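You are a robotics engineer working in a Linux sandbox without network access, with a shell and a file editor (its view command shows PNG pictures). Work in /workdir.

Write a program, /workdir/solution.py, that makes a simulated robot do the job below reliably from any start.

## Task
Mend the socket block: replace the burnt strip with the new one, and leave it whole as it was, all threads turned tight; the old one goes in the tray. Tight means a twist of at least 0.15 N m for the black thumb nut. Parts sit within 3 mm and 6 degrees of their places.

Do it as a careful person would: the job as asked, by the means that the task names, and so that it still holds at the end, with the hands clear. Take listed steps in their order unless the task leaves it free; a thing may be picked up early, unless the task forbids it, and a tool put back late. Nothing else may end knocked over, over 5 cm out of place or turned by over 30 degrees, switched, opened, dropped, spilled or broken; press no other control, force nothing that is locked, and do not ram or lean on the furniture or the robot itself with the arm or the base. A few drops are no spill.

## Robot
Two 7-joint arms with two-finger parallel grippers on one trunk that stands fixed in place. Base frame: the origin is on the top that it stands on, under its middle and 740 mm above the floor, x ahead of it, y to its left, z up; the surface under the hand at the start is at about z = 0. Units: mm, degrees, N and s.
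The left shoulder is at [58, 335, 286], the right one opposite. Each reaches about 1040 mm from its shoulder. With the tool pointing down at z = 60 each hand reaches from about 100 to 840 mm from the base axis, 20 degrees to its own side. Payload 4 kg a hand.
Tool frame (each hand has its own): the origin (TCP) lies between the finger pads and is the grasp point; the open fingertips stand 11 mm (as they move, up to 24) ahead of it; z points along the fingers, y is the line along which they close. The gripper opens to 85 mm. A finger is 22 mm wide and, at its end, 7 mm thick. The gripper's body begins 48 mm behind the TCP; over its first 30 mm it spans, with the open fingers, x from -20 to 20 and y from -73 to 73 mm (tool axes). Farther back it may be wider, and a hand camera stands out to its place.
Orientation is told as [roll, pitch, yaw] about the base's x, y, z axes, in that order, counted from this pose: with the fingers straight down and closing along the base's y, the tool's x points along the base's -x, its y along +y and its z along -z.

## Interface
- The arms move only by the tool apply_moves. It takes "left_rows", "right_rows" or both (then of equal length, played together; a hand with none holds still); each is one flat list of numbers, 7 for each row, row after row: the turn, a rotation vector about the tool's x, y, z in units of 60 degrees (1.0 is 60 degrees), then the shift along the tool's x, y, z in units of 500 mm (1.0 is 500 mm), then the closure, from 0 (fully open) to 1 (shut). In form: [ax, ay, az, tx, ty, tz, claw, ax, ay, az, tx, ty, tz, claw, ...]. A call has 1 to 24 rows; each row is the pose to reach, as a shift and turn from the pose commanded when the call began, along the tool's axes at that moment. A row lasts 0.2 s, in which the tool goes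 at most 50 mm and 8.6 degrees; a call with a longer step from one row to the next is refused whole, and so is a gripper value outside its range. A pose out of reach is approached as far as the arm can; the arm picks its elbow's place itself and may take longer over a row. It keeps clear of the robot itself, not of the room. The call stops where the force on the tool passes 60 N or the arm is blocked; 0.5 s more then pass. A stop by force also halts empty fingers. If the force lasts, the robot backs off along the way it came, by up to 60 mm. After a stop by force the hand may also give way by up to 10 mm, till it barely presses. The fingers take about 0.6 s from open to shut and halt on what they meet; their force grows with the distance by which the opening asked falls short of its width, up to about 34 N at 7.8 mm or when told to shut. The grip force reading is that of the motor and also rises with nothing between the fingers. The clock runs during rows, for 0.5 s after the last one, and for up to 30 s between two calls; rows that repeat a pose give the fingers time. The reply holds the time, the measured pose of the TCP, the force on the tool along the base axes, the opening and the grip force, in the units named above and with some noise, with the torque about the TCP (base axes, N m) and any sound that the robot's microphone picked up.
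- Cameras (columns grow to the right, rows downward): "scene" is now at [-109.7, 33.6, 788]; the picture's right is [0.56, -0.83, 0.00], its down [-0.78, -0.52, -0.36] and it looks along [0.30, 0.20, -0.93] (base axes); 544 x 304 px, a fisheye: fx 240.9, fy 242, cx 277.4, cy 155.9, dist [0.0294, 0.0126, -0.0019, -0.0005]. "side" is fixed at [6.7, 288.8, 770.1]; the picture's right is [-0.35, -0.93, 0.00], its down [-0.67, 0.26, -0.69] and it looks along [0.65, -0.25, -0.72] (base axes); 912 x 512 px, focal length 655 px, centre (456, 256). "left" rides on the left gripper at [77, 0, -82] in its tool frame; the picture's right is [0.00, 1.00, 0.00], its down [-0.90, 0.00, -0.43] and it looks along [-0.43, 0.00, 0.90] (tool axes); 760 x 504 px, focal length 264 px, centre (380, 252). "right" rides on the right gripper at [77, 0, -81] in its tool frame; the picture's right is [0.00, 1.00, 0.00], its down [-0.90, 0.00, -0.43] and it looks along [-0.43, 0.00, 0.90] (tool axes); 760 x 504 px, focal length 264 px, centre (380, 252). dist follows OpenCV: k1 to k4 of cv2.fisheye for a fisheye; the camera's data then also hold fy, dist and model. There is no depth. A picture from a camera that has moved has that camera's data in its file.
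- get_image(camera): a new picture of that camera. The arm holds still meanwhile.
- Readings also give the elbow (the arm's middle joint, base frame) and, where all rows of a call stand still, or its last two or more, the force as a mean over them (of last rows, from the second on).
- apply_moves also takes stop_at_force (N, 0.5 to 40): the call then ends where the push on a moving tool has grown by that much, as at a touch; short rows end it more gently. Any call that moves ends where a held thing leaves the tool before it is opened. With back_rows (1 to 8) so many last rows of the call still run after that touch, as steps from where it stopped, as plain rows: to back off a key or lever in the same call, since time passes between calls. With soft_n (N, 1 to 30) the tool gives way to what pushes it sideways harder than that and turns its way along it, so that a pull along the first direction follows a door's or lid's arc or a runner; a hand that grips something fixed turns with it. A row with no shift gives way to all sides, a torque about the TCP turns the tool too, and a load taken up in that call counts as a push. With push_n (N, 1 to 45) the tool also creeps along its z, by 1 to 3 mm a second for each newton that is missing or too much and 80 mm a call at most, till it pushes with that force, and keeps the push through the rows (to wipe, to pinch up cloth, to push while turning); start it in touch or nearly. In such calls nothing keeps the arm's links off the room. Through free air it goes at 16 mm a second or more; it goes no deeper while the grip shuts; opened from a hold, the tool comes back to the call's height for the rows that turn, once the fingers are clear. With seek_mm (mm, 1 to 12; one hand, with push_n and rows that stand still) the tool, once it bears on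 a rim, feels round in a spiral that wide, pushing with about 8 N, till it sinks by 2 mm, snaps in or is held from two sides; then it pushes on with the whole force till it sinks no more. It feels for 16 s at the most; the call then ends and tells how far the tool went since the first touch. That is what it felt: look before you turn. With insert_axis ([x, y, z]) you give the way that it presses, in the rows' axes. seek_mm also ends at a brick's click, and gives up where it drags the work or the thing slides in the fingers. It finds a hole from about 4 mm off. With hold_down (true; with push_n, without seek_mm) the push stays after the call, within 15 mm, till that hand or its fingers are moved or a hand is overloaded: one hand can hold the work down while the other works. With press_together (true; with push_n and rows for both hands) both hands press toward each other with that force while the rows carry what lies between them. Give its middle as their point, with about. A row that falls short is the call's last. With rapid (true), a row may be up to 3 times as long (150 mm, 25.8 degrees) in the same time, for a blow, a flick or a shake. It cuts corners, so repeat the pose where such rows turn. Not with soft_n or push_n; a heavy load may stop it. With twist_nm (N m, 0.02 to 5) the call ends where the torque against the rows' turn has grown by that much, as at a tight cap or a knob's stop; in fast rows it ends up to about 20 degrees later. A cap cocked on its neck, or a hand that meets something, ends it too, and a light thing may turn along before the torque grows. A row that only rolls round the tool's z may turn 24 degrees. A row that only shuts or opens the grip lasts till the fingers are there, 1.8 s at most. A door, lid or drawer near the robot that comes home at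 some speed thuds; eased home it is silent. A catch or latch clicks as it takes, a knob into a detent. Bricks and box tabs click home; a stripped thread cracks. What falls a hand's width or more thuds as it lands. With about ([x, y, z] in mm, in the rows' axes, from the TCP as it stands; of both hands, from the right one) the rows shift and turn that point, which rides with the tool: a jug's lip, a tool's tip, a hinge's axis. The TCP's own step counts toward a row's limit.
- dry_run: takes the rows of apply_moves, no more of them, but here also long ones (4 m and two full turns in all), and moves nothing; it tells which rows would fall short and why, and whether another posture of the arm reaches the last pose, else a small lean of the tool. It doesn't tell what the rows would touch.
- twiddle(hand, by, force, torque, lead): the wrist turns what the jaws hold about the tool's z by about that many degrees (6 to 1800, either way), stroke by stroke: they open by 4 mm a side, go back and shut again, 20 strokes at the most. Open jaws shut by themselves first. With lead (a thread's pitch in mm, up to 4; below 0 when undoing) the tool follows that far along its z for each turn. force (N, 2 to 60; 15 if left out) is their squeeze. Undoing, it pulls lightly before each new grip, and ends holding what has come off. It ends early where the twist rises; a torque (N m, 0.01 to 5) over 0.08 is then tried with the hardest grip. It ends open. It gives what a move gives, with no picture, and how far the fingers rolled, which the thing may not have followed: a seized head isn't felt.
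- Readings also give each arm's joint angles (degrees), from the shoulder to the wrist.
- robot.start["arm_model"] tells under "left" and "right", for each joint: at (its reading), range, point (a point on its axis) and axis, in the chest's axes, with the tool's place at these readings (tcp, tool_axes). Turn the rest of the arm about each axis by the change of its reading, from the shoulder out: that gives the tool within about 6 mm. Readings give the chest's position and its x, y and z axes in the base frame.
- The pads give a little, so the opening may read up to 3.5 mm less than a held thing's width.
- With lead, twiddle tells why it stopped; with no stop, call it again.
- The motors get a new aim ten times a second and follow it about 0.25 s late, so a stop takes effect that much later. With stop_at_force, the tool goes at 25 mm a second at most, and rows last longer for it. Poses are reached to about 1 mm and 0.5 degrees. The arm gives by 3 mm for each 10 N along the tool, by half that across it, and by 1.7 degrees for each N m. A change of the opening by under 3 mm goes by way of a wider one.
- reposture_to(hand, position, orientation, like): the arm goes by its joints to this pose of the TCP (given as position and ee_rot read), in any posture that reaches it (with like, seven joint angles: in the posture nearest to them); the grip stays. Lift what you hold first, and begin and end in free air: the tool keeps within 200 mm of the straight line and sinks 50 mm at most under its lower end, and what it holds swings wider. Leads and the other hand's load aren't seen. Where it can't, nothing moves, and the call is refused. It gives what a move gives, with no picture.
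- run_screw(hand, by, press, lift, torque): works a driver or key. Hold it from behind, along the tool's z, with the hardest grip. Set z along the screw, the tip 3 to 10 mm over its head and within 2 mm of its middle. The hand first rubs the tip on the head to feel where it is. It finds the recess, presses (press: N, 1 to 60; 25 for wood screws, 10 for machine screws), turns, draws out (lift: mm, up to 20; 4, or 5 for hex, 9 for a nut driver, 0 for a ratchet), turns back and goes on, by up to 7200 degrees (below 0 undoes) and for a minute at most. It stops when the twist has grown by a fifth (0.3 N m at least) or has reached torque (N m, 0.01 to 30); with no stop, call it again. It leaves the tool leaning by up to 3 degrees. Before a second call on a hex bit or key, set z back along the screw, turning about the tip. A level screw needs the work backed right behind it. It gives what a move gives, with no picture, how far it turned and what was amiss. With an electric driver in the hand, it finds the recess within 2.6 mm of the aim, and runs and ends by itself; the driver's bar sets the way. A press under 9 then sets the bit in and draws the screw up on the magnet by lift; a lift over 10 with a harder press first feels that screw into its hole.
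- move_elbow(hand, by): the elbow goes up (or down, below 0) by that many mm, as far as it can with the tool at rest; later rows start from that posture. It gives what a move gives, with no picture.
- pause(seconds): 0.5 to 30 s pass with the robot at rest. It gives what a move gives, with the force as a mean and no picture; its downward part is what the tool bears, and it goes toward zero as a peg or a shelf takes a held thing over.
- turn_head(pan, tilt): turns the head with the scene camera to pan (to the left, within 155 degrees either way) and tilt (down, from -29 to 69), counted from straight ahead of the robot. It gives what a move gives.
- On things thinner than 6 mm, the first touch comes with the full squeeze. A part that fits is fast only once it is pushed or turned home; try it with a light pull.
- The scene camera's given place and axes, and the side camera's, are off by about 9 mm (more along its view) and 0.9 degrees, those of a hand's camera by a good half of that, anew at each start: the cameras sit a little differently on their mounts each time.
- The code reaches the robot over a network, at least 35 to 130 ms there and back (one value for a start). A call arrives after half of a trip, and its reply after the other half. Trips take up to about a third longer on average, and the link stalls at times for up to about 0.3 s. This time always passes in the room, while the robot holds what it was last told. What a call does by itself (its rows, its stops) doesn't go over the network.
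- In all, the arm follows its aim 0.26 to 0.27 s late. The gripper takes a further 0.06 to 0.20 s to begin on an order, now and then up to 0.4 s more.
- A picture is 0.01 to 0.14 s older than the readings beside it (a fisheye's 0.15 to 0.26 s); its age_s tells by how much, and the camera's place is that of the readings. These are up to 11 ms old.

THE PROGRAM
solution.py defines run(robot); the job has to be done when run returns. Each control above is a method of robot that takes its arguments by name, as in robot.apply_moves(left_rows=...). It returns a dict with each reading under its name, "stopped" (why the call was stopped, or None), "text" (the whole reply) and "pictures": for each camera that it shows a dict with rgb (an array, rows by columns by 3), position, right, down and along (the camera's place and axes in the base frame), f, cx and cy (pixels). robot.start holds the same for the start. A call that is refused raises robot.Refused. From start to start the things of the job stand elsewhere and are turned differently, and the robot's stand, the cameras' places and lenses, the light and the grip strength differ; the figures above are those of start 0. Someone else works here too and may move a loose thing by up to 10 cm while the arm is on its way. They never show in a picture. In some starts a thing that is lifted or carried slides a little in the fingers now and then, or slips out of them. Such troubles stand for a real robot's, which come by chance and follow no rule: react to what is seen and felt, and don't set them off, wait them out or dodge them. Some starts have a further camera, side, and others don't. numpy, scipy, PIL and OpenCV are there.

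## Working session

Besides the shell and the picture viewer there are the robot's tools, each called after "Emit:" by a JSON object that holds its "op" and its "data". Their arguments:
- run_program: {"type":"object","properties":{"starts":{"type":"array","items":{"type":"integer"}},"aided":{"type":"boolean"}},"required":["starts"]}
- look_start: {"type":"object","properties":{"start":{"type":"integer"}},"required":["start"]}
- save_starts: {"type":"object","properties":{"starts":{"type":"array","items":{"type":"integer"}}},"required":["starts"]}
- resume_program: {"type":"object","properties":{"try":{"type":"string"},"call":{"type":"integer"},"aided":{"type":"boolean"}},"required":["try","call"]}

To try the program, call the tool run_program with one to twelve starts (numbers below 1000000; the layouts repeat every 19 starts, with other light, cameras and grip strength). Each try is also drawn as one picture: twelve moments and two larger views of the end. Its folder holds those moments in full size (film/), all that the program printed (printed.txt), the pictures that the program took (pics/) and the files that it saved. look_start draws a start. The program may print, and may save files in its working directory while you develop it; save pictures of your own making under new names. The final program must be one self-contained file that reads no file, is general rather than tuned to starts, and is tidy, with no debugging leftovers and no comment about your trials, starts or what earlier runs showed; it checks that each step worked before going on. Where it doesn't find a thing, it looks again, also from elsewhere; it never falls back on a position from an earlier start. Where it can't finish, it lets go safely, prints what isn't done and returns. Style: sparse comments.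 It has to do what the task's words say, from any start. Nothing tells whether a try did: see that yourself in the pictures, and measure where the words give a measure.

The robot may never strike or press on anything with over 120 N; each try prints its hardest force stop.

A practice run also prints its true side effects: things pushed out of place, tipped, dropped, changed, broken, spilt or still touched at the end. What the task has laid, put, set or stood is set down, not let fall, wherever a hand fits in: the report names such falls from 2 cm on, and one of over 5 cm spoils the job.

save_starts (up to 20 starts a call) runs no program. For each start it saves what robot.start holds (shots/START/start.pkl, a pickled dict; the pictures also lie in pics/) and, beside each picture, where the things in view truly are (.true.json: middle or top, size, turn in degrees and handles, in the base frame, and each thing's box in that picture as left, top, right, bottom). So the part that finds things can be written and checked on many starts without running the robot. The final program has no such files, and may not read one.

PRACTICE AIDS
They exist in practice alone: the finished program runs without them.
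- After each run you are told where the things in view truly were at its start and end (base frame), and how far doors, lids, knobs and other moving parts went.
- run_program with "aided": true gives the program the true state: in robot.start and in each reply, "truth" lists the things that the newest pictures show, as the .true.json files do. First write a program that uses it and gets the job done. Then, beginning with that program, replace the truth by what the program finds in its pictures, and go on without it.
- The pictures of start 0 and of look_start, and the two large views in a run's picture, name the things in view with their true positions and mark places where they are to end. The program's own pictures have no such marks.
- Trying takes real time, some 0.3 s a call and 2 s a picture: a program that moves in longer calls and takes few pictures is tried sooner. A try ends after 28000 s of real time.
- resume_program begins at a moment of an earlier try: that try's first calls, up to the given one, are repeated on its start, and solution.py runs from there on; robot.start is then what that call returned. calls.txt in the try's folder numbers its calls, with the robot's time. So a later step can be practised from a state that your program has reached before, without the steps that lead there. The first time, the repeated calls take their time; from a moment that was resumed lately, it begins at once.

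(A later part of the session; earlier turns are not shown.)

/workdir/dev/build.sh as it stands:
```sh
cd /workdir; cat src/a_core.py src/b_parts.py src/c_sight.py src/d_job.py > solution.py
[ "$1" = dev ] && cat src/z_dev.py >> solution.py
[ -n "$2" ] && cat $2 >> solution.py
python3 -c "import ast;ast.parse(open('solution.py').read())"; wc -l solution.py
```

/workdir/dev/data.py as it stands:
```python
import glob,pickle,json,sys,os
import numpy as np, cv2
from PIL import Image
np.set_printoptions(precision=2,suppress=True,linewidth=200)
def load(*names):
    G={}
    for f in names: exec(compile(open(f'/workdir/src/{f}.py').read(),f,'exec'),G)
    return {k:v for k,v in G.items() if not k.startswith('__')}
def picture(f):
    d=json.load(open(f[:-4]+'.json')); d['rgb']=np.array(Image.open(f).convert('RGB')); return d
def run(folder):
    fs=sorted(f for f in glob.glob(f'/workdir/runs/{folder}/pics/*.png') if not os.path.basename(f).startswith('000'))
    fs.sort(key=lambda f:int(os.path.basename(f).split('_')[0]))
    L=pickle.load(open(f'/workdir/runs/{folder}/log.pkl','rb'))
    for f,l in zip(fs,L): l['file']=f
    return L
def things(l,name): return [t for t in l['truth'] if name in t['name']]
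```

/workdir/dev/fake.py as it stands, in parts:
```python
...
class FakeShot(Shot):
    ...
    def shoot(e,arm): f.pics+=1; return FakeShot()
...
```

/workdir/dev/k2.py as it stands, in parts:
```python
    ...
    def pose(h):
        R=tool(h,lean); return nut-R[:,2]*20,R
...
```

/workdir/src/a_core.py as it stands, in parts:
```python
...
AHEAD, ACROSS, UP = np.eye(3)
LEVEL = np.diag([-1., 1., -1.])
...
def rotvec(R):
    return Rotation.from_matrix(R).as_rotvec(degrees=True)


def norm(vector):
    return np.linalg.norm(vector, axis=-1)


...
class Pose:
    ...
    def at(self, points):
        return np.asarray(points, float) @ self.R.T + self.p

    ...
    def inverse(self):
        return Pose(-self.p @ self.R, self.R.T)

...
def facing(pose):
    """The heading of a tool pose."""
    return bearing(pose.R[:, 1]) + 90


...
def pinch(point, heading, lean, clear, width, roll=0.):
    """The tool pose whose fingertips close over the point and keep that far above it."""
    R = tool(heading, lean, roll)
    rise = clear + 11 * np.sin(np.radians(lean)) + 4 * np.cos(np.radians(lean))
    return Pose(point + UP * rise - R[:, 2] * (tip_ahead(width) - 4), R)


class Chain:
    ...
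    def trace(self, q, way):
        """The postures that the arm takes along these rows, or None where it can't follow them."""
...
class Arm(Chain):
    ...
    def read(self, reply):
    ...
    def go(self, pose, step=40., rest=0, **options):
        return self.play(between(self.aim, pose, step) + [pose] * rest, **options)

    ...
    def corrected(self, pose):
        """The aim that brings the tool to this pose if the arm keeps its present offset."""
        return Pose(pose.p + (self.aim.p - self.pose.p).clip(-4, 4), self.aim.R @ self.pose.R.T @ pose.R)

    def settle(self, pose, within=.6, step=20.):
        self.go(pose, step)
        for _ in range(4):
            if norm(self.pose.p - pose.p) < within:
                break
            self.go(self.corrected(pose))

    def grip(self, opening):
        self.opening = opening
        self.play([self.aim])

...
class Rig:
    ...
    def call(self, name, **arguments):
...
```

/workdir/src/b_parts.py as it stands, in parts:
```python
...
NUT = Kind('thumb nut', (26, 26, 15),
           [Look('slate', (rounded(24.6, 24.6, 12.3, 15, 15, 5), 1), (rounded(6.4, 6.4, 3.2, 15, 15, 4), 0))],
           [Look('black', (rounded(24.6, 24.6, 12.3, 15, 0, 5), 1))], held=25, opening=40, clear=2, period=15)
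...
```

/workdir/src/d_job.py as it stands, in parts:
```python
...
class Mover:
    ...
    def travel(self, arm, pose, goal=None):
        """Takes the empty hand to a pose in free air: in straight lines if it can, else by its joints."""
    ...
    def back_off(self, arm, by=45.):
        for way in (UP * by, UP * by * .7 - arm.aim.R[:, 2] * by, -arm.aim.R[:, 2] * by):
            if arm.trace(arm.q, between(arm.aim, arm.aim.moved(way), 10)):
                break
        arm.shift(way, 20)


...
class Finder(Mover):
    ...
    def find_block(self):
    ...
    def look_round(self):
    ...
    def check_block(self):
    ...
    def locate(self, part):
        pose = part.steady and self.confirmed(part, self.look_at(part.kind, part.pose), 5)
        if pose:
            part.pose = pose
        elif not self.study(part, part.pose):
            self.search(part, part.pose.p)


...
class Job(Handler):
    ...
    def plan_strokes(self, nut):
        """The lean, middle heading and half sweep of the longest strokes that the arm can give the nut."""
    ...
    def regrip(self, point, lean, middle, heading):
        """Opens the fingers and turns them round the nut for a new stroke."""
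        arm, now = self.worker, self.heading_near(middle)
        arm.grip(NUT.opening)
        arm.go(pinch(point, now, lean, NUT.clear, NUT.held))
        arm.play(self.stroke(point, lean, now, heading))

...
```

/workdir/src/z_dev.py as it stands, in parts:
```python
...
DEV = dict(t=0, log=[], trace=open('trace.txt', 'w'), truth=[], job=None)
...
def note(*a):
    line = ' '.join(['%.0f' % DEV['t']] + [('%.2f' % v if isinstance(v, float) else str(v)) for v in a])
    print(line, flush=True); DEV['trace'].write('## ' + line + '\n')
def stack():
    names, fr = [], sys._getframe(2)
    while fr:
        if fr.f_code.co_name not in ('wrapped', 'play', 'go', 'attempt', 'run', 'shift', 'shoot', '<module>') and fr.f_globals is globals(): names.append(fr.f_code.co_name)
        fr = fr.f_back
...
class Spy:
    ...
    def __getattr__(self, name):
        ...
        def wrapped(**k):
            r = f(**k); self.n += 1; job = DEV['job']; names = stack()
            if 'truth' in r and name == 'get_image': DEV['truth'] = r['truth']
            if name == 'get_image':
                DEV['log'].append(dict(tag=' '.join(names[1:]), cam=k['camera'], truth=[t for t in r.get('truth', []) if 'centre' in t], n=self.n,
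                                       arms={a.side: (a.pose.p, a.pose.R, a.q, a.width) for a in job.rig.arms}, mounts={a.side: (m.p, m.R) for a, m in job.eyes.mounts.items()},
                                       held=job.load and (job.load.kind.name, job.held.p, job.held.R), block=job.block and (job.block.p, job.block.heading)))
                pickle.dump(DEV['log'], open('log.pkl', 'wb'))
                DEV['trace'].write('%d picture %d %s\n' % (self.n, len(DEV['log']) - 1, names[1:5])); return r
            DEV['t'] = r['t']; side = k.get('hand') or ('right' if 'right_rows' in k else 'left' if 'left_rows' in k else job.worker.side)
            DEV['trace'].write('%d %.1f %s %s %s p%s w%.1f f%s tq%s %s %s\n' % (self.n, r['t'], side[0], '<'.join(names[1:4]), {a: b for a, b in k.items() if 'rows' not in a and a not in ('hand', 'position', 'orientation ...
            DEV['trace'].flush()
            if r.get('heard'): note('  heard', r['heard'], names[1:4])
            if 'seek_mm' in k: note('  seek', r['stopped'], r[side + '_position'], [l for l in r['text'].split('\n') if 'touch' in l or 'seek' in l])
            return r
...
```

```bash
cd /workdir && python3 - <<'E'
import pickle,glob,json
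f=sorted(glob.glob('shots/0/pics/*.true.json'))[0]
d=json.load(open(f)); print(f, type(d))
for t in (d if isinstance(d,list) else d.get('things',d)): print(t)
E
tail -5 runs/014_start40/calls.txt | cut -c1-300; ls runs/014_start40/film | head -20; ls dev
```

```text
shots/0/pics/000_left.true.json <class 'dict'>
{'name': 'new strip', 'centre': [973.0, -22.0, 18.0], 'size': [200.0, 12.0, 15.0], 'yaw': 95.0, 'tilt': 0, 'foot_top_z': [10.0, 25.0], 'box': [232, 418, 297, 431]}
{'name': 'orange block cover', 'centre': [655.0, 70.0, 30.0], 'size': [300.0, 58.0, 24.0], 'yaw': 180.0, 'tilt': 0, 'foot_top_z': [18.0, 42.0], 'box': [210, 209, 294, 380]}
{'name': 'white outlet', 'centre': [725.0, 70.0, 43.0], 'size': [50.0, 46.0, 18.0], 'yaw': 180.0, 'tilt': 0, 'foot_top_z': [34.0, 52.0], 'box': [268, 342, 279, 360]}
{'name': 'white outlet', 'centre': [655.0, 70.0, 43.0], 'size': [50.0, 46.0, 18.0], 'yaw': 180.0, 'tilt': 0, 'foot_top_z': [34.0, 52.0], 'box': [238, 299, 253, 311]}
{'name': 'white outlet', 'centre': [585.0, 70.0, 43.0], 'size': [50.0, 46.0, 18.0], 'yaw': 180.0, 'tilt': 0, 'foot_top_z': [34.0, 52.0], 'box': [226, 256, 263, 287]}
{'name': 'black thumb nut', 'centre': [786.0, 70.0, 49.0], 'size': [26.0, 26.0, 15.0], 'yaw': -180.0, 'tilt': 0, 'foot_top_z': [42.0, 57.0], 'box': [261, 369, 279, 385]}
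{'name': 'black thumb nut', 'centre': [524.0, 70.0, 49.0], 'size': [26.0, 26.0, 15.0], 'yaw': -180.0, 'tilt': 0, 'foot_top_z': [42.0, 57.0], 'box': [219, 220, 245, 243]}
{'name': 'tray', 'top': [372.0, -68.0, 14.0], 'size': [232.0, 78.0], 'yaw': 0.0}
{'name': 'tray', 'centre': [372.0, -68.0, 21.0], 'size': [240.0, 85.0, 22.0], 'yaw': -180.0, 'tilt': 0, 'foot_top_z': [10.0, 32.0], 'box': [0, 0, 167, 202]}
{'name': 'grey socket block base', 'centre': [630.0, 92.0, 32.0], 'size': [350.0, 101.0, 45.0], 'yaw': 180.0, 'tilt': 0, 'foot_top_z': [9.0, 54.0], 'box': [220, 171, 303, 368]}
{'name': 'plywood repair board', 'centre': [655.0, 10.0, 8.0], 'size': [820.0, 280.0, 16.0], 'yaw': -180.0, 'tilt': 0, 'foot_top_z': [0.0, 16.0], 'box': [97, 0, 334, 446]}
{'name': 'socket block leaflet', 'centre': [739.0, -283.0, 133.0], 'size': [420.0, 193.0, 265.0], 'yaw': -171.0, 'tilt': 0, 'foot_top_z': [0.0, 265.0], 'box': [0, 214, 166, 492]}
1074 1461.9 s apply_moves
1075 1462.0 s get_image
1076 1463.1 s apply_moves
1077 1463.2 s get_image
1078 1466.2 s apply_moves
00_0s.png
01_54s.png
02_93s.png
03_152s.png
04_237s.png
05_371s.png
06_507s.png
07_699s.png
08_861s.png
09_1063s.png
10_1246s.png
11_1466s.png
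allfake.sh
build.sh
cal0.py
col.py
d_job_truth.py
data.py
e1.py
e10.py
e11.py
e2.py
e3.py
e4.py
e5.py
e6.py
e7.py
e8.py
e9.py
fake.py
k1.py
k2.py
kin.py
lib0.py
lib1.py
model.py
mont.py
o2.py
ortho.py
ov.py
pr.sh
t1.py
t2.py
t3.py
t4.py
t5.py
t6.py
t_core.py
```

```bash
cd /workdir && grep -E "tighten|twist" runs/014_start53/trace.txt | sed -n 1,112p | awk '{ if ($1=="##") print "   -> " $4, $6, $7; else print }' | sed -E 's/ l (twist|tighten|grip|regrip)[^ ]* (\{[^}]*\})? ?p\[[^]]*\]/ \1/' | cut -c1-100 | tail -62
```

```text
653 1050.4 twist w23.9 f[-0.37, -0.2, 0.1] tq[0.19, -0.23, 0.2]  
654 1051.5 twist w23.9 f[-0.01, -0.4, 0.58] tq[0.14, -0.03, 0.1]  
655 1052.6 twist w23.9 f[0.18, -0.35, 0.5] tq[0.16, 0.0, 0.09]  
   -> 0.11 -13 23.90
656 1053.4 tighten w23.9 f[-1.3, 1.2, 0.6] tq[0.12, -0.17, 0.32]  
657 1054.5 twist w23.9 f[0.44, 0.3, 0.5] tq[0.06, 0.08, 0.24]  
658 1055.6 twist w23.9 f[0.03, 0.29, 0.72] tq[0.05, -0.21, 0.1]  
659 1056.6 twist w23.9 f[-0.34, 0.07, 0.48] tq[0.09, 0.18, 0.01]  
660 1057.7 twist w23.9 f[-0.53, 0.4, 0.38] tq[0.03, -0.19, 0.17]  
661 1058.8 twist w23.9 f[-0.45, -0.13, 0.37] tq[-0.06, 0.21, 0.09]  
662 1059.8 twist w23.9 f[-0.77, 0.0, 0.67] tq[0.06, -0.22, 0.07]  
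   -> 0.11 -17 23.90
663 1060.6 tighten w23.9 f[-1.1, -0.9, -0.5] tq[0.08, -0.19, 0.44]  
664 1061.7 twist w23.9 f[-0.27, -0.43, 0.28] tq[0.03, -0.13, 0.26]  
665 1062.8 twist w23.9 f[-0.3, -0.43, 0.58] tq[0.01, -0.09, 0.07]  
666 1063.8 twist w23.9 f[-0.43, -0.07, 0.35] tq[-0.06, -0.18, 0.17]  
667 1064.9 twist w23.9 f[-0.61, -0.16, 0.7] tq[0.0, 0.11, 0.07]  
668 1066.0 twist w23.9 f[-0.64, -0.4, 0.36] tq[0.01, 0.18, 0.1]  
669 1067.0 twist w23.9 f[-0.48, 0.07, 0.66] tq[-0.22, 0.27, 0.12]  
   -> 0.13 -21 23.90
670 1067.8 tighten w23.9 f[-0.5, -1.1, 1.4] tq[0.09, -0.1, 0.48]  
671 1068.9 twist w23.9 f[0.18, -0.43, 0.34] tq[-0.07, 0.24, 0.22]  
672 1069.9 twist w23.9 f[-0.48, -0.18, 0.57] tq[-0.12, 0.03, 0.31]  
673 1071.0 twist w23.9 f[-0.39, -0.5, 0.42] tq[-0.02, 0.17, 0.18]  
674 1072.1 twist w23.9 f[-0.58, -0.53, 0.53] tq[0.07, 0.07, 0.11]  
675 1073.2 twist w23.9 f[-0.06, -0.3, 0.44] tq[-0.06, 0.2, 0.09]  
676 1074.2 twist w23.9 f[-0.61, -0.26, 0.75] tq[-0.19, 0.27, 0.16]  
   -> 0.18 -25 23.90
677 1075.0 tighten w23.9 f[-1.7, -0.6, 0.0] tq[0.09, -0.15, 0.48]  
678 1076.1 twist w23.9 f[0.15, -0.85, 0.46] tq[0.01, 0.1, 0.33]  
679 1077.1 twist w23.9 f[-0.11, -0.43, 0.54] tq[0.03, -0.1, 0.19]  
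680 1078.2 twist w23.9 f[-0.37, -0.38, 0.43] tq[0.07, -0.28, 0.15]  
681 1079.2 twist w23.9 f[-0.28, -0.18, 0.64] tq[-0.01, -0.24, 0.21]  
682 1080.3 twist w23.9 f[-0.3, -0.41, 0.36] tq[0.09, -0.26, 0.13]  
683 1081.4 twist w23.9 f[-0.12, -0.05, 0.61] tq[0.05, -0.3, 0.16]  
   -> 0.20 -29 23.90
684 1082.2 tighten w24.3 f[-0.8, -0.7, 0.0] tq[0.02, -0.11, 0.55]  
685 1083.2 twist w24.3 f[0.11, -0.74, 0.64] tq[-0.03, -0.26, 0.36]  
686 1084.3 twist w24.3 f[-0.17, -0.57, 0.66] tq[0.02, 0.3, 0.16]  
687 1085.4 twist w24.3 f[-0.11, -0.61, 0.21] tq[-0.07, 0.26, 0.13]  
688 1086.5 twist w24.3 f[-0.14, -0.5, 0.58] tq[0.0, 0.23, 0.15]  
689 1087.5 twist w24.3 f[0.03, -0.53, 0.74] tq[0.07, 0.17, 0.05]  
690 1088.6 twist w24.3 f[-0.01, -0.51, 0.4] tq[-0.08, 0.04, 0.16]  
   -> 0.17 -33 24.30
691 1089.4 tighten w24.3 f[0.0, -0.4, 1.4] tq[0.03, 0.24, 0.48]  
692 1090.5 twist w24.3 f[0.11, -0.48, 0.63] tq[-0.03, 0.31, 0.32]  
693 1091.5 twist w24.3 f[0.03, -0.24, 0.22] tq[0.09, -0.39, 0.26]  
694 1092.6 twist w24.3 f[-0.39, 0.04, 0.65] tq[0.07, 0.15, 0.1]  
695 1093.6 twist w24.3 f[-0.03, -0.56, 0.45] tq[0.01, 0.2, 0.18]  
696 1094.7 twist w24.3 f[0.17, -0.25, 0.5] tq[-0.03, -0.28, 0.32]  
697 1095.8 twist w24.3 f[0.03, 0.05, 0.61] tq[-0.05, 0.3, 0.17]  
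   -> 0.23 -37 24.30
698 1096.6 tighten w24.3 f[-0.1, -1.5, -0.1] tq[-0.01, -0.07, 0.7]  
699 1097.6 twist w24.3 f[-0.01, -0.45, 0.3] tq[0.05, -0.28, 0.34]  
700 1098.7 twist w24.3 f[-0.03, -0.22, 0.4] tq[-0.03, -0.06, 0.36]  
701 1099.8 twist w24.3 f[-0.01, -0.25, 0.47] tq[-0.12, 0.2, 0.33]  
702 1100.8 twist w24.3 f[-0.12, -0.29, 0.74] tq[-0.02, 0.25, 0.14]  
703 1101.9 twist w24.3 f[-0.25, -0.61, 0.8] tq[-0.03, 0.24, 0.15]  
704 1103.0 twist w24.3 f[0.03, -0.16, 0.59] tq[0.11, 0.1, 0.11]  
   -> 0.24 -41 24.30
705 1103.8 tighten w24.3 f[0.6, -0.4, 0.8] tq[-0.01, 0.21, 0.62]  
706 1104.8 twist w24.3 f[-0.25, -0.35, 0.61] tq[0.11, -0.39, 0.44]  
```

```bash
cd /workdir && python3 - <<'E'
import re
s=open('src/z_dev.py').read()
s=s.replace("""    print(line, flush=True); DEV['trace'].write('## ' + line + '\\n')""","""    DEV['trace'].write('## ' + line + '\\n'); DEV['trace'].flush()
_print = print
def print(*a):
    note(*a); _print('%.0f' % DEV['t'], *a, flush=True)""")
s=s.replace("""DEV['t'] = r['t']; side""","""DEV['t'] = r['t']; DEV['last'] = r; side""")
s=s.replace("w%.1f f%s tq%s %s %s\\n'","w%.1f g%.0f f%s tq%s %s %s\\n'").replace("r[side + '_gripper_width'], r.get(","r[side + '_gripper_width'], r[side + '_finger_force'], r.get(")
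s+='''_play = Arm.play
def play(s, way, **o):
    a0, p0 = s.aim.p, s.pose.p
    r = _play(s, way, **o)
    if not r and 'push_n' not in o: DEV['trace'].write('   aim %s %s\\n' % (s.side, ' '.join('%.2f' % v for v in (*a0, *p0, *s.aim.p, *s.pose.p, len(way)))))
    return r
Arm.play = play
'''
open('src/z_dev.py','w').write(s)
E
cat > dev/x_nut.py <<'E'
def run(robot):
    job = Job(robot); job.find_block(); job.look_round()
    arm = job.worker; nut = job.nuts[1]; job.check_block(); job.locate(nut)
    point = job.block.at(nut.home.p); lean, middle, half = job.plan_strokes(nut)
    def yaw():
        c = [t for t in DEV['last'].get('truth', []) if 'thumb' in t['name']]
        return min(c, key=lambda t: norm(np.array(t['centre']) - point))['yaw'] if c else None
    arm.opening = NUT.opening
    job.travel(arm, pinch(point + UP * 30, middle, lean, NUT.clear, NUT.held))
    arm.settle(pinch(point + UP * 18, middle, lean, NUT.clear, NUT.held), .8)
    arm.go(arm.corrected(pinch(point, middle, lean, NUT.clear, NUT.held)), 5, stop_at_force=8)
    h = middle
    def flats():
        nonlocal h
        for k in range(5):
            arm.grip(0.)
            if arm.width < 24.5: break
            job.regrip(point, lean, middle, h + 11); h += 11
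        print('grip', arm.width, arm.squeeze, 'yaw', yaw())
    def sweep(step, n, pauses):
        nonlocal h
        for k in range(n):
            h += step; arm.go(pinch(point, h, lean, NUT.clear, NUT.held)); tq = [arm.torque[2]]
            for _ in range(pauses):
                job.rig.call('pause', seconds=.5); tq.append(arm.torque[2])
            print('h %.0f w %.1f yaw %s' % (facing(arm.pose), arm.width, yaw()), ' '.join('%.2f' % v for v in tq))
    flats(); sweep(3, 16, 1)
    print('tighten'); sweep(-4, 22, 2)
    print('relax'); sweep(-2, 1, 14)
    job.regrip(point, lean, middle, h); job.rig.call('pause', seconds=20); job.eyes.shoot(arm); print('after rest', yaw())
    flats(); sweep(3, 14, 1)
    arm.grip(40.); job.back_off(arm)
E
bash dev/build.sh dev dev/x_nut.py
```

```text
1700 solution.py
```

Emit:
{"op": "run_program", "data": {"starts": [0], "aided": true}}

```text
start 0: the program ran to its end; ended at 235 s after 186 calls; force stops 0; side effects: none; picture: runs/015_start0/film.png
truly, at the start (base frame, mm): new strip middle [973.0, -22.0, 18.0], turned 95.0 degrees; orange block cover middle [655.0, 70.0, 30.0], turned 180.0 degrees; white outlet middle [725.0, 70.0, 43.0], turned 180.0 degrees; white outlet middle [655.0, 70.0, 43.0], turned 180.0 degrees; white outlet middle [585.0, 70.0, 43.0], turned 180.0 degrees; black thumb nut middle [786.0, 70.0, 49.0], turned -180.0 degrees; black thumb nut middle [524.0, 70.0, 49.0], turned -180.0 degrees; tray top [372.0, -68.0, 14.0], turned 0.0 degrees; tray middle [372.0, -68.0, 21.0], turned -180.0 degrees; grey socket block base middle [630.0, 92.0, 32.0], turned 180.0 degrees; plywood repair board middle [655.0, 10.0, 8.0], turned -180.0 degrees; socket block leaflet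 middle [739.0, -283.0, 133.0], turned -171.0 degrees
truly, at the end (base frame, mm): new strip middle [973.0, -22.0, 18.0], turned 95.0 degrees; orange block cover middle [655.0, 71.0, 30.0], turned 180.0 degrees; white outlet middle [725.0, 71.0, 43.0], turned 180.0 degrees; white outlet middle [655.0, 71.0, 43.0], turned 180.0 degrees; white outlet middle [585.0, 71.0, 43.0], turned 180.0 degrees; black thumb nut middle [786.0, 71.0, 49.0], turned -180.0 degrees; black thumb nut middle [524.0, 71.0, 49.0], turned -177.0 degrees; tray top [372.0, -68.0, 14.0], turned 0.0 degrees; grey socket block base middle [630.0, 92.0, 32.0], turned 180.0 degrees; plywood repair board middle [655.0, 10.0, 8.0], turned 180.0 degrees; tray middle [372.0, -68.0, 21.0], turned 180.0 degrees; socket block leaflet middle [739.0, -283.0, 133.0], turned -171.0 degrees
63 grip 24.4 34.3 yaw 180.0
65 h -16 w 24.4 yaw -176.0 -0.10 -0.07
67 h -13 w 24.4 yaw -173.0 0.04 -0.01
69 h -10 w 24.4 yaw -169.0 -0.03 0.00
71 h -7 w 24.4 yaw -166.0 -0.04 0.00
73 h -4 w 24.4 yaw -163.0 -0.04 -0.01
75 h -1 w 24.4 yaw -160.0 -0.02 -0.02
77 h 2 w 23.8 yaw -157.0 0.03 -0.05
79 h 5 w 23.8 yaw -154.0 0.01 0.00
81 h 8 w 23.8 yaw -151.0 0.00 0.01
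83 h 11 w 23.8 yaw -147.0 -0.01 0.01
84 h 14 w 23.8 yaw -144.0 -0.01 -0.03
87 h 17 w 23.8 yaw -141.0 0.00 -0.04
88 h 20 w 23.8 yaw -138.0 0.01 -0.01
90 h 23 w 23.8 yaw -135.0 0.00 0.00
92 h 27 w 23.8 yaw -132.0 0.01 -0.03
94 h 29 w 23.8 yaw -129.0 -0.04 -0.05
94 tighten
98 h 26 w 23.8 yaw -133.0 0.05 -0.01 0.01
100 h 22 w 23.8 yaw -137.0 0.02 -0.01 -0.01
104 h 18 w 23.8 yaw -141.0 -0.01 -0.04 -0.03
107 h 14 w 23.8 yaw -145.0 0.01 0.00 -0.02
110 h 9 w 23.8 yaw -149.0 0.03 -0.01 -0.01
113 h 5 w 23.8 yaw -153.0 -0.01 -0.03 0.03
116 h 1 w 23.8 yaw -157.0 -0.02 0.01 -0.03
119 h -3 w 23.8 yaw -161.0 0.01 0.01 0.03
122 h -7 w 23.8 yaw -165.0 0.01 -0.03 -0.02
125 h -11 w 23.8 yaw -169.0 0.04 0.00 -0.04
128 h -14 w 23.8 yaw -172.0 0.01 -0.03 0.05
131 h -18 w 23.8 yaw -176.0 0.01 0.03 0.04
134 h -23 w 23.8 yaw 180.0 0.05 0.03 0.05
138 h -27 w 23.8 yaw 175.0 0.11 0.05 0.05
140 h -30 w 23.8 yaw 172.0 0.08 0.05 0.04
144 h -35 w 23.8 yaw 168.0 0.20 -0.01 0.00
147 h -38 w 23.8 yaw 164.0 0.24 0.07 0.08
150 h -42 w 23.8 yaw 160.0 0.28 0.17 0.10
153 h -46 w 23.8 yaw 156.0 0.31 0.14 0.11
156 h -50 w 23.8 yaw 153.0 0.28 0.08 0.17
159 h -54 w 23.8 yaw 149.0 0.34 0.24 0.16
162 h -58 w 24.7 yaw 146.0 0.47 0.17 0.23
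162 relax
178 h -60 w 24.4 yaw 144.0 0.40 0.15 0.27 0.13 0.14 0.23 0.25 0.09 0.26 0.16 0.04 -0.01 0.01 -0.04 0.13
202 after rest 144.0
203 grip 24.3 33.6 yaw 144.0
205 h -58 w 24.3 yaw 144.0 -0.33 -0.17
207 h -55 w 24.3 yaw 146.0 -0.40 -0.18
209 h -52 w 24.3 yaw 149.0 -0.35 -0.24
211 h -49 w 24.3 yaw 152.0 -0.31 -0.29
213 h -46 w 24.3 yaw 155.0 -0.33 -0.13
216 h -43 w 24.3 yaw 158.0 -0.18 -0.01
218 h -40 w 24.3 yaw 161.0 -0.17 -0.03
220 h -37 w 24.3 yaw 164.0 -0.14 -0.07
222 h -34 w 24.3 yaw 167.0 -0.02 -0.04
224 h -31 w 24.3 yaw 170.0 -0.17 -0.02
226 h -28 w 24.3 yaw 174.0 -0.13 -0.03
228 h -25 w 24.3 yaw 177.0 -0.07 -0.09
230 h -22 w 24.3 yaw 179.0 -0.07 -0.06
232 h -19 w 24.3 yaw -177.0 -0.09 0.03
```

```bash
cd /workdir; grep -n -A30 "==== fit cover" runs/014_start40/trace.txt | tail -16 | cut -c1-250; grep -h "heard" runs/014_start*/printed.txt | awk '{print $3,$4,$5,$6}' | sort | uniq -c; cat dev/t3.py | head -40
```

```text
569-400 579.3 l grip<close_on<take  p[365.9, 704.4, 29.7] w58.2 f[0.17, -0.01, 0.56] tq[0.11, -0.08, -0.01]  
570-401 582.1 l carry<fit  p[365.6, 704.6, 91.2] w58.2 f[0.09, 0.04, -0.72] tq[0.04, 0.02, -0.02]  
571-402 584.6 l carry<fit  p[450.5, 479.5, 92.2] w58.2 f[-0.2, 0.1, -1.0] tq[0.03, -0.02, -0.01]  
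572-403 picture 70 ['check_hold', 'check', 'carry', 'fit']
573-## 585   hold cover err [1.9 0.2 0.4] yaw -0.4 truetilt 0 changed [0. 0. 0.] [0. 0. 0.]
574-404 585.5 l settle<lower_into_place<lower  p[450.7, 479.7, 92.8] w58.2 f[-0.5, 0.1, -2.0] tq[0.0, 0.01, 0.0]  
575-405 587.5 l lower_into_place<lower<fit {'stop_at_force': 5} p[450.8, 479.4, 65.9] w58.2 f[-0.4, 0.3, -0.6] tq[0.02, 0.01, 0.0]  
576-406 588.2 l settle<lower_into_place<lower  p[450.8, 479.4, 66.2] w58.2 f[-0.8, 0.6, -1.0] tq[-0.01, 0.01, -0.01]  
577-407 591.3 l lower_into_place<lower<fit {'stop_at_force': 5} p[451.0, 479.7, 47.8] w58.2 f[0.1, -0.9, -0.6] tq[0.02, -0.01, 0.02] stopped in row 12 (left hand): the force on the tool changed by as much as was asked; the commanded pose now lies on 
578-## 591   heard pop ['lower_into_place', 'lower', 'fit']
579-## 591   seat [ 0.5 -0.   0.1]
580-408 592.3 l grip<let_go<fit  p[451.1, 479.8, 47.8] w78.3 f[-0.09, 0.23, -0.04] tq[0.04, 0.02, 0.0]  
581-409 593.4 l back_off<let_go<fit  p[450.7, 480.0, 92.7] w78.3 f[-0.3, 0.4, -0.2] tq[-0.01, 0.0, 0.01]  
582-410 594.4 l grip<view<look_at  p[450.9, 480.1, 92.6] w85.1 f[-0.01, 0.09, 0.16] tq[0.0, 0.0, -0.02]  
583-411 595.6 l travel<view<look_at  p[435.2, 464.8, 180.4] w85.1 f[-0.2, 0.0, -0.2] tq[0.01, -0.04, 0.01]  
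584-412 picture 71 ['view', 'look_at', 'study', 'locate']
      6 pop ['grip', 'close_on', 'take']
      1 pop ['lower_into_place', 'lower', 'fit']
      6 pop ['remove_outlet']  
     12 snap ['lower_into_place', 'lower', 'fit']
from ov import *
import time,re
names={'new strip':(NEW,'new strip'),'cover':(COVER,'block cover'),'outlet':(OUTLET,'white outlet'),'thumb nut':(NUT,'thumb nut'),'burnt strip':(BURNT,'burnt strip')}
ims=[]
for s,hd in (('013_start19',0),('013_start30',45)):
    L=run(s); print(s)
    for i,l in enumerate(L):
        if l['cam']!='left' or not l['tag'].startswith(('lifted','before')): continue
        K,n=[v for k,v in names.items() if l['tag'].endswith(k)][0]
        h=shot(s,l); t=min(things(l,n),key=lambda t:norm(h.tool.p-t['centre']))
        th=bearing(h.tool.R[:,1])+90
        P=flat([t['centre'][0],t['centre'][1],t['centre'][2]-K.size[2]/2],th); P=P.moved(h.tool.R[:,1]*(h.tool.R[:,1]@(h.tool.p-P.p)))
        ways={NUT:[0,2],OUTLET:[0,1,2]}.get(K,HELD)
        F=fit(K.looks[:1],[h],P,ways); ag=agreement(K.looks[0],[h],F); H=h.tool.inverse()@F; H0=h.tool.inverse()@P
        print('%2d %-26s'%(i,l['tag']),'truth',H0.p,t['tilt'],'fit',H.p,'pitch %.2f'%rotvec(P.R.T@F.R)[1],'agree %.2f %.2f'%ag)
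        if K is NUT and 'seat' in l['tag'] or K is NUT and s[-2:]=='30' and i>55: ims+=[show(h,[(K.looks[0],F)],gain=3)[255:355,330:430],show(h,(),'black')[255:355,330:430]]
grid(ims,8,2.3)
```

```bash
cd /workdir && python3 - <<'E'
import numpy as np
rows=[l.split() for l in open('runs/015_start0/trace.txt') if l.startswith('   aim')]
A=np.array([[float(v) for v in r[2:]] for r in rows])
np.set_printoptions(precision=2,suppress=True,linewidth=200)
for a in A[:26]: print('move',a[6:9]-a[0:3],'err before',a[3:6]-a[0:3],'after',a[9:12]-a[6:9],int(a[12]))
E
cat dev/fake.py | head -80
```

```text
move [ 0.   0.  67.8] err before [0. 0. 0.] after [-2.7  0.7 -0.5] 2
move [ -57.28 -160.88   82.77] err before [-2.7  0.7 -0.5] after [-1.32 -2.82 -3.77] 5
move [  38.46 -135.76  -14.1 ] err before [ 0.  -0.1  0. ] after [ 0.44 -0.04  0.8 ] 23
move [169.2  -19.21 -30.  ] err before [1.36 1.16 1.29] after [ 0.74  1.57 -0.2 ] 5
move [ -40.79  -22.74 -110.  ] err before [1.59 2.74 0.25] after [-1.67  0.81  0.2 ] 3
move [ 10.04  19.98 -10.  ] err before [-1.    2.    0.65] after [-0.91 -0.47 -0.1 ] 11
move [-20.04 -19.96   0.  ] err before [ 0.31 -0.28  0.19] after [-0.17 -0.41 -0.8 ] 10
move [ 19.97 -20.04   0.  ] err before [ 0.68  1.11 -0.66] after [-0.94 -0.17 -0.9 ] 10
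move [-173.51  -72.28   82.06] err before [-0.75  0.78 -0.6 ] after [-1.33  0.41  0.74] 15
move [-129.54  -49.41  -16.65] err before [-0.3   1.33  1.49] after [1.11 0.32 2.59] 6
move [ -3.93 -59.36  -2.44] err before [2.12 1.57 3.23] after [ 1.04 -1.12  0.03] 2
move [534.72 104.54 -48.76] err before [1.64 0.39 0.17] after [-0.28 -0.16  1.09] 14
move [ -3.25 -58.75   2.52] err before [0.53 1.14 1.94] after [ 0.37 -0.31  0.57] 2
move [-248.18  152.     28.7 ] err before [1.42 1.92 0.8 ] after [ 1.75 -1.01 -0.03] 8
move [-139.38   -0.05  -22.49] err before [2.54 0.51 0.63] after [-1.47 -2.76  2.26] 4
move [ 28.76   0.04 -34.79] err before [-0.57 -1.08  2.18] after [-0.33 -0.4  -0.05] 4
move [  0.   0. -12.] err before [-0.33 -0.4  -0.05] after [-0.83  0.    0.75] 1
move [ 0.83  0.01 -0.75] err before [-0.83  0.    0.75] after [-0.36 -0.31  0.3 ] 1
move [ -0.48   0.3  -17.56] err before [-0.36 -0.31  0.3 ] after [-0.48 -1.21  0.86] 4
move [0. 0. 0.] err before [-0.48 -1.21  0.86] after [ 0.42 -0.81  1.36] 1
move [0. 0. 0.] err before [ 0.42 -0.81  1.36] after [-0.28 -0.91  0.76] 1
move [-0.35 -0.31  0.31] err before [-0.28 -0.91  0.76] after [ 0.67 -0.2   0.45] 1
move [0. 0. 0.] err before [ 0.67 -0.2   0.45] after [-0.33 -0.2   0.45] 1
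move [0. 0. 0.] err before [-0.33 -0.2   0.45] after [ 0.17 -0.3   0.65] 1
move [0. 0. 0.] err before [ 0.17 -0.3   0.65] after [ 0.17 -0.2   0.65] 1
move [0. 0. 0.] err before [-0.13  0.1   0.65] after [-0.13  0.1   0.65] 1
"""Kinematic stand-in for the robot: checks the planning on all layouts without the simulator."""
import sys,pickle,json,glob,time,types,os
import numpy as np
os.chdir('/tmp')
src=''.join(open(f'/workdir/src/{f}.py').read() for f in ('a_core','b_parts','c_sight','d_job','z_dev'))
G={}; exec(compile(src,'sol','exec'),G); globals().update({k:v for k,v in G.items() if not k.startswith('__')})
def truth(s):
    seen={}
    for f in glob.glob(f'/workdir/shots/{s}/pics/*.true.json'):
        for t in json.load(open(f))['things']:
            if 'centre' in t: seen[(t['name'],tuple(t['centre']))]=t
    T=list(seen.values())
    if not any('block leaflet' in t['name'] for t in T): T.append(dict(name='socket block leaflet',centre=[700,-285,133],size=[420,193,265],yaw=180,foot_top_z=[0,265]))
    return T
def tpose(t,hint,z=None):
    return flat([*t['centre'][:2],t['foot_top_z'][0] if z is None else z],hint+wrap(t['yaw']-hint,180))
class Fake:
    class Refused(Exception): pass
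    def __init__(s,n):
        s.start=pickle.load(open(f'/workdir/shots/{n}/start.pkl','rb')); s.T=truth(n)
        s.C={k:Chain(s.start,k) for k in ('left','right')}; s.q={k:np.array(s.start[k+'_joint angles']) for k in s.C}
        s.w={k:85. for k in s.C}; s.t=0; s.swings=0; s.cmd={}; s.pics=0; s.calls=0; s.tq=0
    def named(s,name): return [t for t in s.T if name in t['name']][0]
    def reply(s,stopped=None):
        r=dict(stopped=stopped,t=s.t,text=''); s.calls+=1
        for k,C in s.C.items():
            P=C.forward(s.q[k])[0]
            r.update({k+'_position':P.p,k+'_ee_rot':Rotation.from_matrix(P.R@LEVEL).as_euler('xyz',degrees=True),k+'_joint angles':s.q[k],k+'_gripper_width':s.w[k],k+'_finger_force':0,k+'_wrist_force':[0,0,0],k+'_wrist_torque':[0,0,.4*(s.w[k]<30)]})
        return r
    def pause(s,seconds): s.t+=seconds; return s.reply()
    def apply_moves(s,left_rows=None,right_rows=None,**kw):
        k='left' if left_rows else 'right'; rows=np.array(left_rows or right_rows).reshape(-1,7); C=s.C[k]; P=C.forward(s.q[k])[0]
        way=[P@Pose(r[3:6]*500,spin(r[:3]*60)) for r in rows]; stopped=None
        fr=sys._getframe(1); names=[]; loc={}
        while fr: names.append(fr.f_code.co_name); loc={**fr.f_locals,**loc}; fr=fr.f_back
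        if 'stop_at_force' in kw:
            up=None
            if 'hold_block' in names and loc['u'] not in STUDS: up=5
            elif 'touch_down' in names or 'lower_into_place' in names:
                fr=sys._getframe(1)
                while fr.f_code.co_name not in ('touch_down','lower_into_place'): fr=fr.f_back
                d=fr.f_locals['end'].p[2]-way[-1].p[2]; up=d if d>0 else None
            if up: way=[way[-1].moved(UP*up)]; stopped='touch'
        if 'twist_nm' in kw and loc['left']<.3: way=way[:1]; stopped='twist'
        prev=P
        for p in way:
            if not stopped:
                rv=rotvec(prev.R.T@p.R); assert norm(p.p-prev.p)<50.5 and (norm(rv)<8.7 or (norm(rv[:2])<1 and norm(rv)<24)),(names[:6],rv,p.p-prev.p)
            qs=C.trace(s.q[k],between(prev,p,20,8))
            if qs is None: print('   !! cannot follow',names[2:7],s.q[k]); break
            s.t+=max(.2,np.abs(qs[-1]-s.q[k]).max()/55); s.q[k]=qs[-1]; prev=p
        s.t+=.65
        w=85*(1-rows[-1,6])
        if w<1 and s.cmd.get(k,85)>1: w=loc['part'].kind.held if 'close_on' in names else 25 if 'screw_on' in names else 6 if loc.get('u') in STUDS else 0
        elif w<1: w=s.w[k]
        s.w[k]=w; s.cmd[k]=85*(1-rows[-1,6])
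        return s.reply(stopped)
    def reposture_to(s,hand,position,orientation,like):
        s.t+=2+np.abs(s.q[hand]-like).max()/40; s.q[hand]=np.array(like); s.swings+=1; return s.reply()
class FakeShot(Shot):
    def __init__(s): s.given=s.camera=Pose([0,0,0])
    def hide(s,*a): pass
def stub(f):
    t=f.named('block cover'); B=tpose(t,bearing(t['centre']),0)
    def shoot(e,arm): f.pics+=1; return FakeShot()
    Eyes.shoot=shoot; Eyes.calibrate=lambda e,arm,shots,block:B
    def bare(points): l=B.local(points); return (l[...,1]<330)&(l[...,1]>-240)
    G.update(rough_blocks=lambda shots:[B],find=lambda kind,shots,near,*a,**k:near,confirm=lambda kind,shots,guess,ways=0:(guess,1.),
             find_leaflet=lambda *a:tpose(f.named('block leaflet'),B.heading,0),bare_wood=lambda *a:bare,
             sightings=lambda looks,*a:[tpose(f.named('tray' if looks is TRAY.looks else 'new strip'),B.heading)])
    Handler.check_hold=lambda s,arm:s.eyes.shoot(arm)
if __name__=='__main__':
    verbose='-v' in sys.argv; note0=G['note']
    G['note']=lambda *a: note0(*a) if verbose or a[0].strip() in ('fetch','spots') else None
    for n in [int(a) for a in sys.argv[1:] if a!='-v']:
        f=Fake(n); stub(f); t=time.time(); print(n,'-----')
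        run(f)
        print('sim %.0f s, swings %d, pics %d, calls %d, cpu %.0f'%(f.t,f.swings,f.pics,f.calls,time.time()-t))
```

```bash
cd /workdir/dev && cat > u1.py <<'E'
from data import *
globals().update(load('a_core','b_parts','c_sight'))
for s in ('015_start0','014_start40','014_start41','014_start53','014_start56'):
    L=run(s); D=[]
    for l in L:
        if l['cam']!='left': continue
        p=json.load(open(l['file'][:-4]+'.json')); g=Pose(p['position'],np.array([p[a] for a in ('right','down','along')]).T)
        a=l['arms']['left']; T=Pose(a[0],a[1]); c=T.inverse()@g
        D.append(np.r_[c.p,rotvec(c.R@np.array([[0,1,0],[-.9,0,-.436],[-.436,0,.9]]))])
    D=np.array(D); print(s,len(D),'median',np.median(D,0),'std',D.std(0))
    if s[:3]=='015': print(D)
import pickle
for n in (0,1,2,3):
    st=pickle.load(open(f'/workdir/shots/{n}/start.pkl','rb')); p=st['pictures']['left']
    g=Pose(p['position'],np.array([p[a] for a in ('right','down','along')]).T)
    T=Pose(st['left_position'],Rotation.from_euler('xyz',st['left_ee_rot'],degrees=True).as_matrix()@LEVEL); c=T.inverse()@g
    print(n,c.p,rotvec(c.R@np.array([[0,1,0],[-.9,0,-.436],[-.436,0,.9]])),st['left_position'],st['left_ee_rot'],p['position'],[k for k in p if k!='rgb'])
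E
python3 u1.py; cat ../runs/015_start0/pics/$(ls ../runs/015_start0/pics | grep json | sed -n 8p)
```

```text
015_start0 14 median [ 77.4   -0.73 -81.96   0.02   0.27   0.01] std [0.42 0.55 0.37 0.07 0.06 0.06]
[[ 77.63  -0.36 -81.91   0.03   0.22   0.07]
 [ 77.28  -0.65 -81.88  -0.04   0.28  -0.01]
 [ 77.39  -0.44 -82.    -0.     0.26   0.  ]
 [ 76.51  -0.72 -82.2   -0.05   0.34  -0.12]
 [ 77.35  -0.78 -82.04  -0.01   0.32   0.01]
 [ 77.41   1.1  -82.27   0.15   0.37   0.09]
 [ 76.69  -0.79 -82.66  -0.13   0.34   0.01]
 [ 77.72  -0.25 -82.17   0.06   0.29   0.11]
 [ 77.21  -0.74 -81.78   0.03   0.27  -0.01]
 [ 77.79  -0.46 -81.73   0.06   0.25   0.01]
 [ 77.59  -1.4  -81.03   0.02   0.17   0.04]
 [ 77.53  -0.8  -82.23   0.01   0.27  -0.04]
 [ 77.67  -0.9  -81.56   0.08   0.14  -0.06]
 [ 76.47  -1.04 -81.93  -0.08   0.26  -0.06]]
014_start40 95 median [ 77.71  -0.   -81.95  -0.09   0.29  -0.05] std [0.24 0.24 0.24 0.04 0.04 0.04]
014_start41 94 median [ 76.58  -0.72 -82.14   0.     0.36   0.06] std [0.29 0.3  0.3  0.05 0.05 0.06]
014_start53 85 median [ 77.36   0.42 -81.82   0.04   0.38   0.06] std [0.25 0.32 0.29 0.06 0.05 0.04]
014_start56 80 median [ 76.59   0.59 -81.99   0.03   0.33  -0.01] std [0.27 0.24 0.21 0.05 0.04 0.05]
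0 [ 76.3   0.7 -82.1] [-0.01  0.47 -0.03] [481.7, 251.6, 274.1] [0.0, 0.0, 0.0] [405.4 252.3 356.2] ['position', 'right', 'down', 'along', 'f', 'cx', 'cy', 'age_s']
1 [ 76.7   0.5 -82. ] [-0.01  0.4   0.04] [410.9, 206.4, 294.4] [0.0, 0.0, 0.0] [334.2 206.9 376.4] ['position', 'right', 'down', 'along', 'f', 'cx', 'cy', 'age_s']
2 [ 77.6  -0.3 -82.1] [-0.02  0.38  0.08] [501.5, 560.9, 257.2] [0.0, 0.0, 0.0] [423.9 560.6 339.3] ['position', 'right', 'down', 'along', 'f', 'cx', 'cy', 'age_s']
3 [ 77.06   0.9  -81.93] [0.08 0.44 0.03] [417.1, 193.5, 326.1] [0.0, -0.1, 0.0] [339.9 194.4 407.9] ['position', 'right', 'down', 'along', 'f', 'cx', 'cy', 'age_s']
{"position": [671.3, 18.1, 192.1], "right": [-0.9854, -0.1706, 0.0009], "down": [-0.1536, 0.8894, 0.4307], "along": [-0.0742, 0.4242, -0.9025], "f": 264.5, "cx": 380.0, "cy": 252.0, "age_s": 0.034}
```

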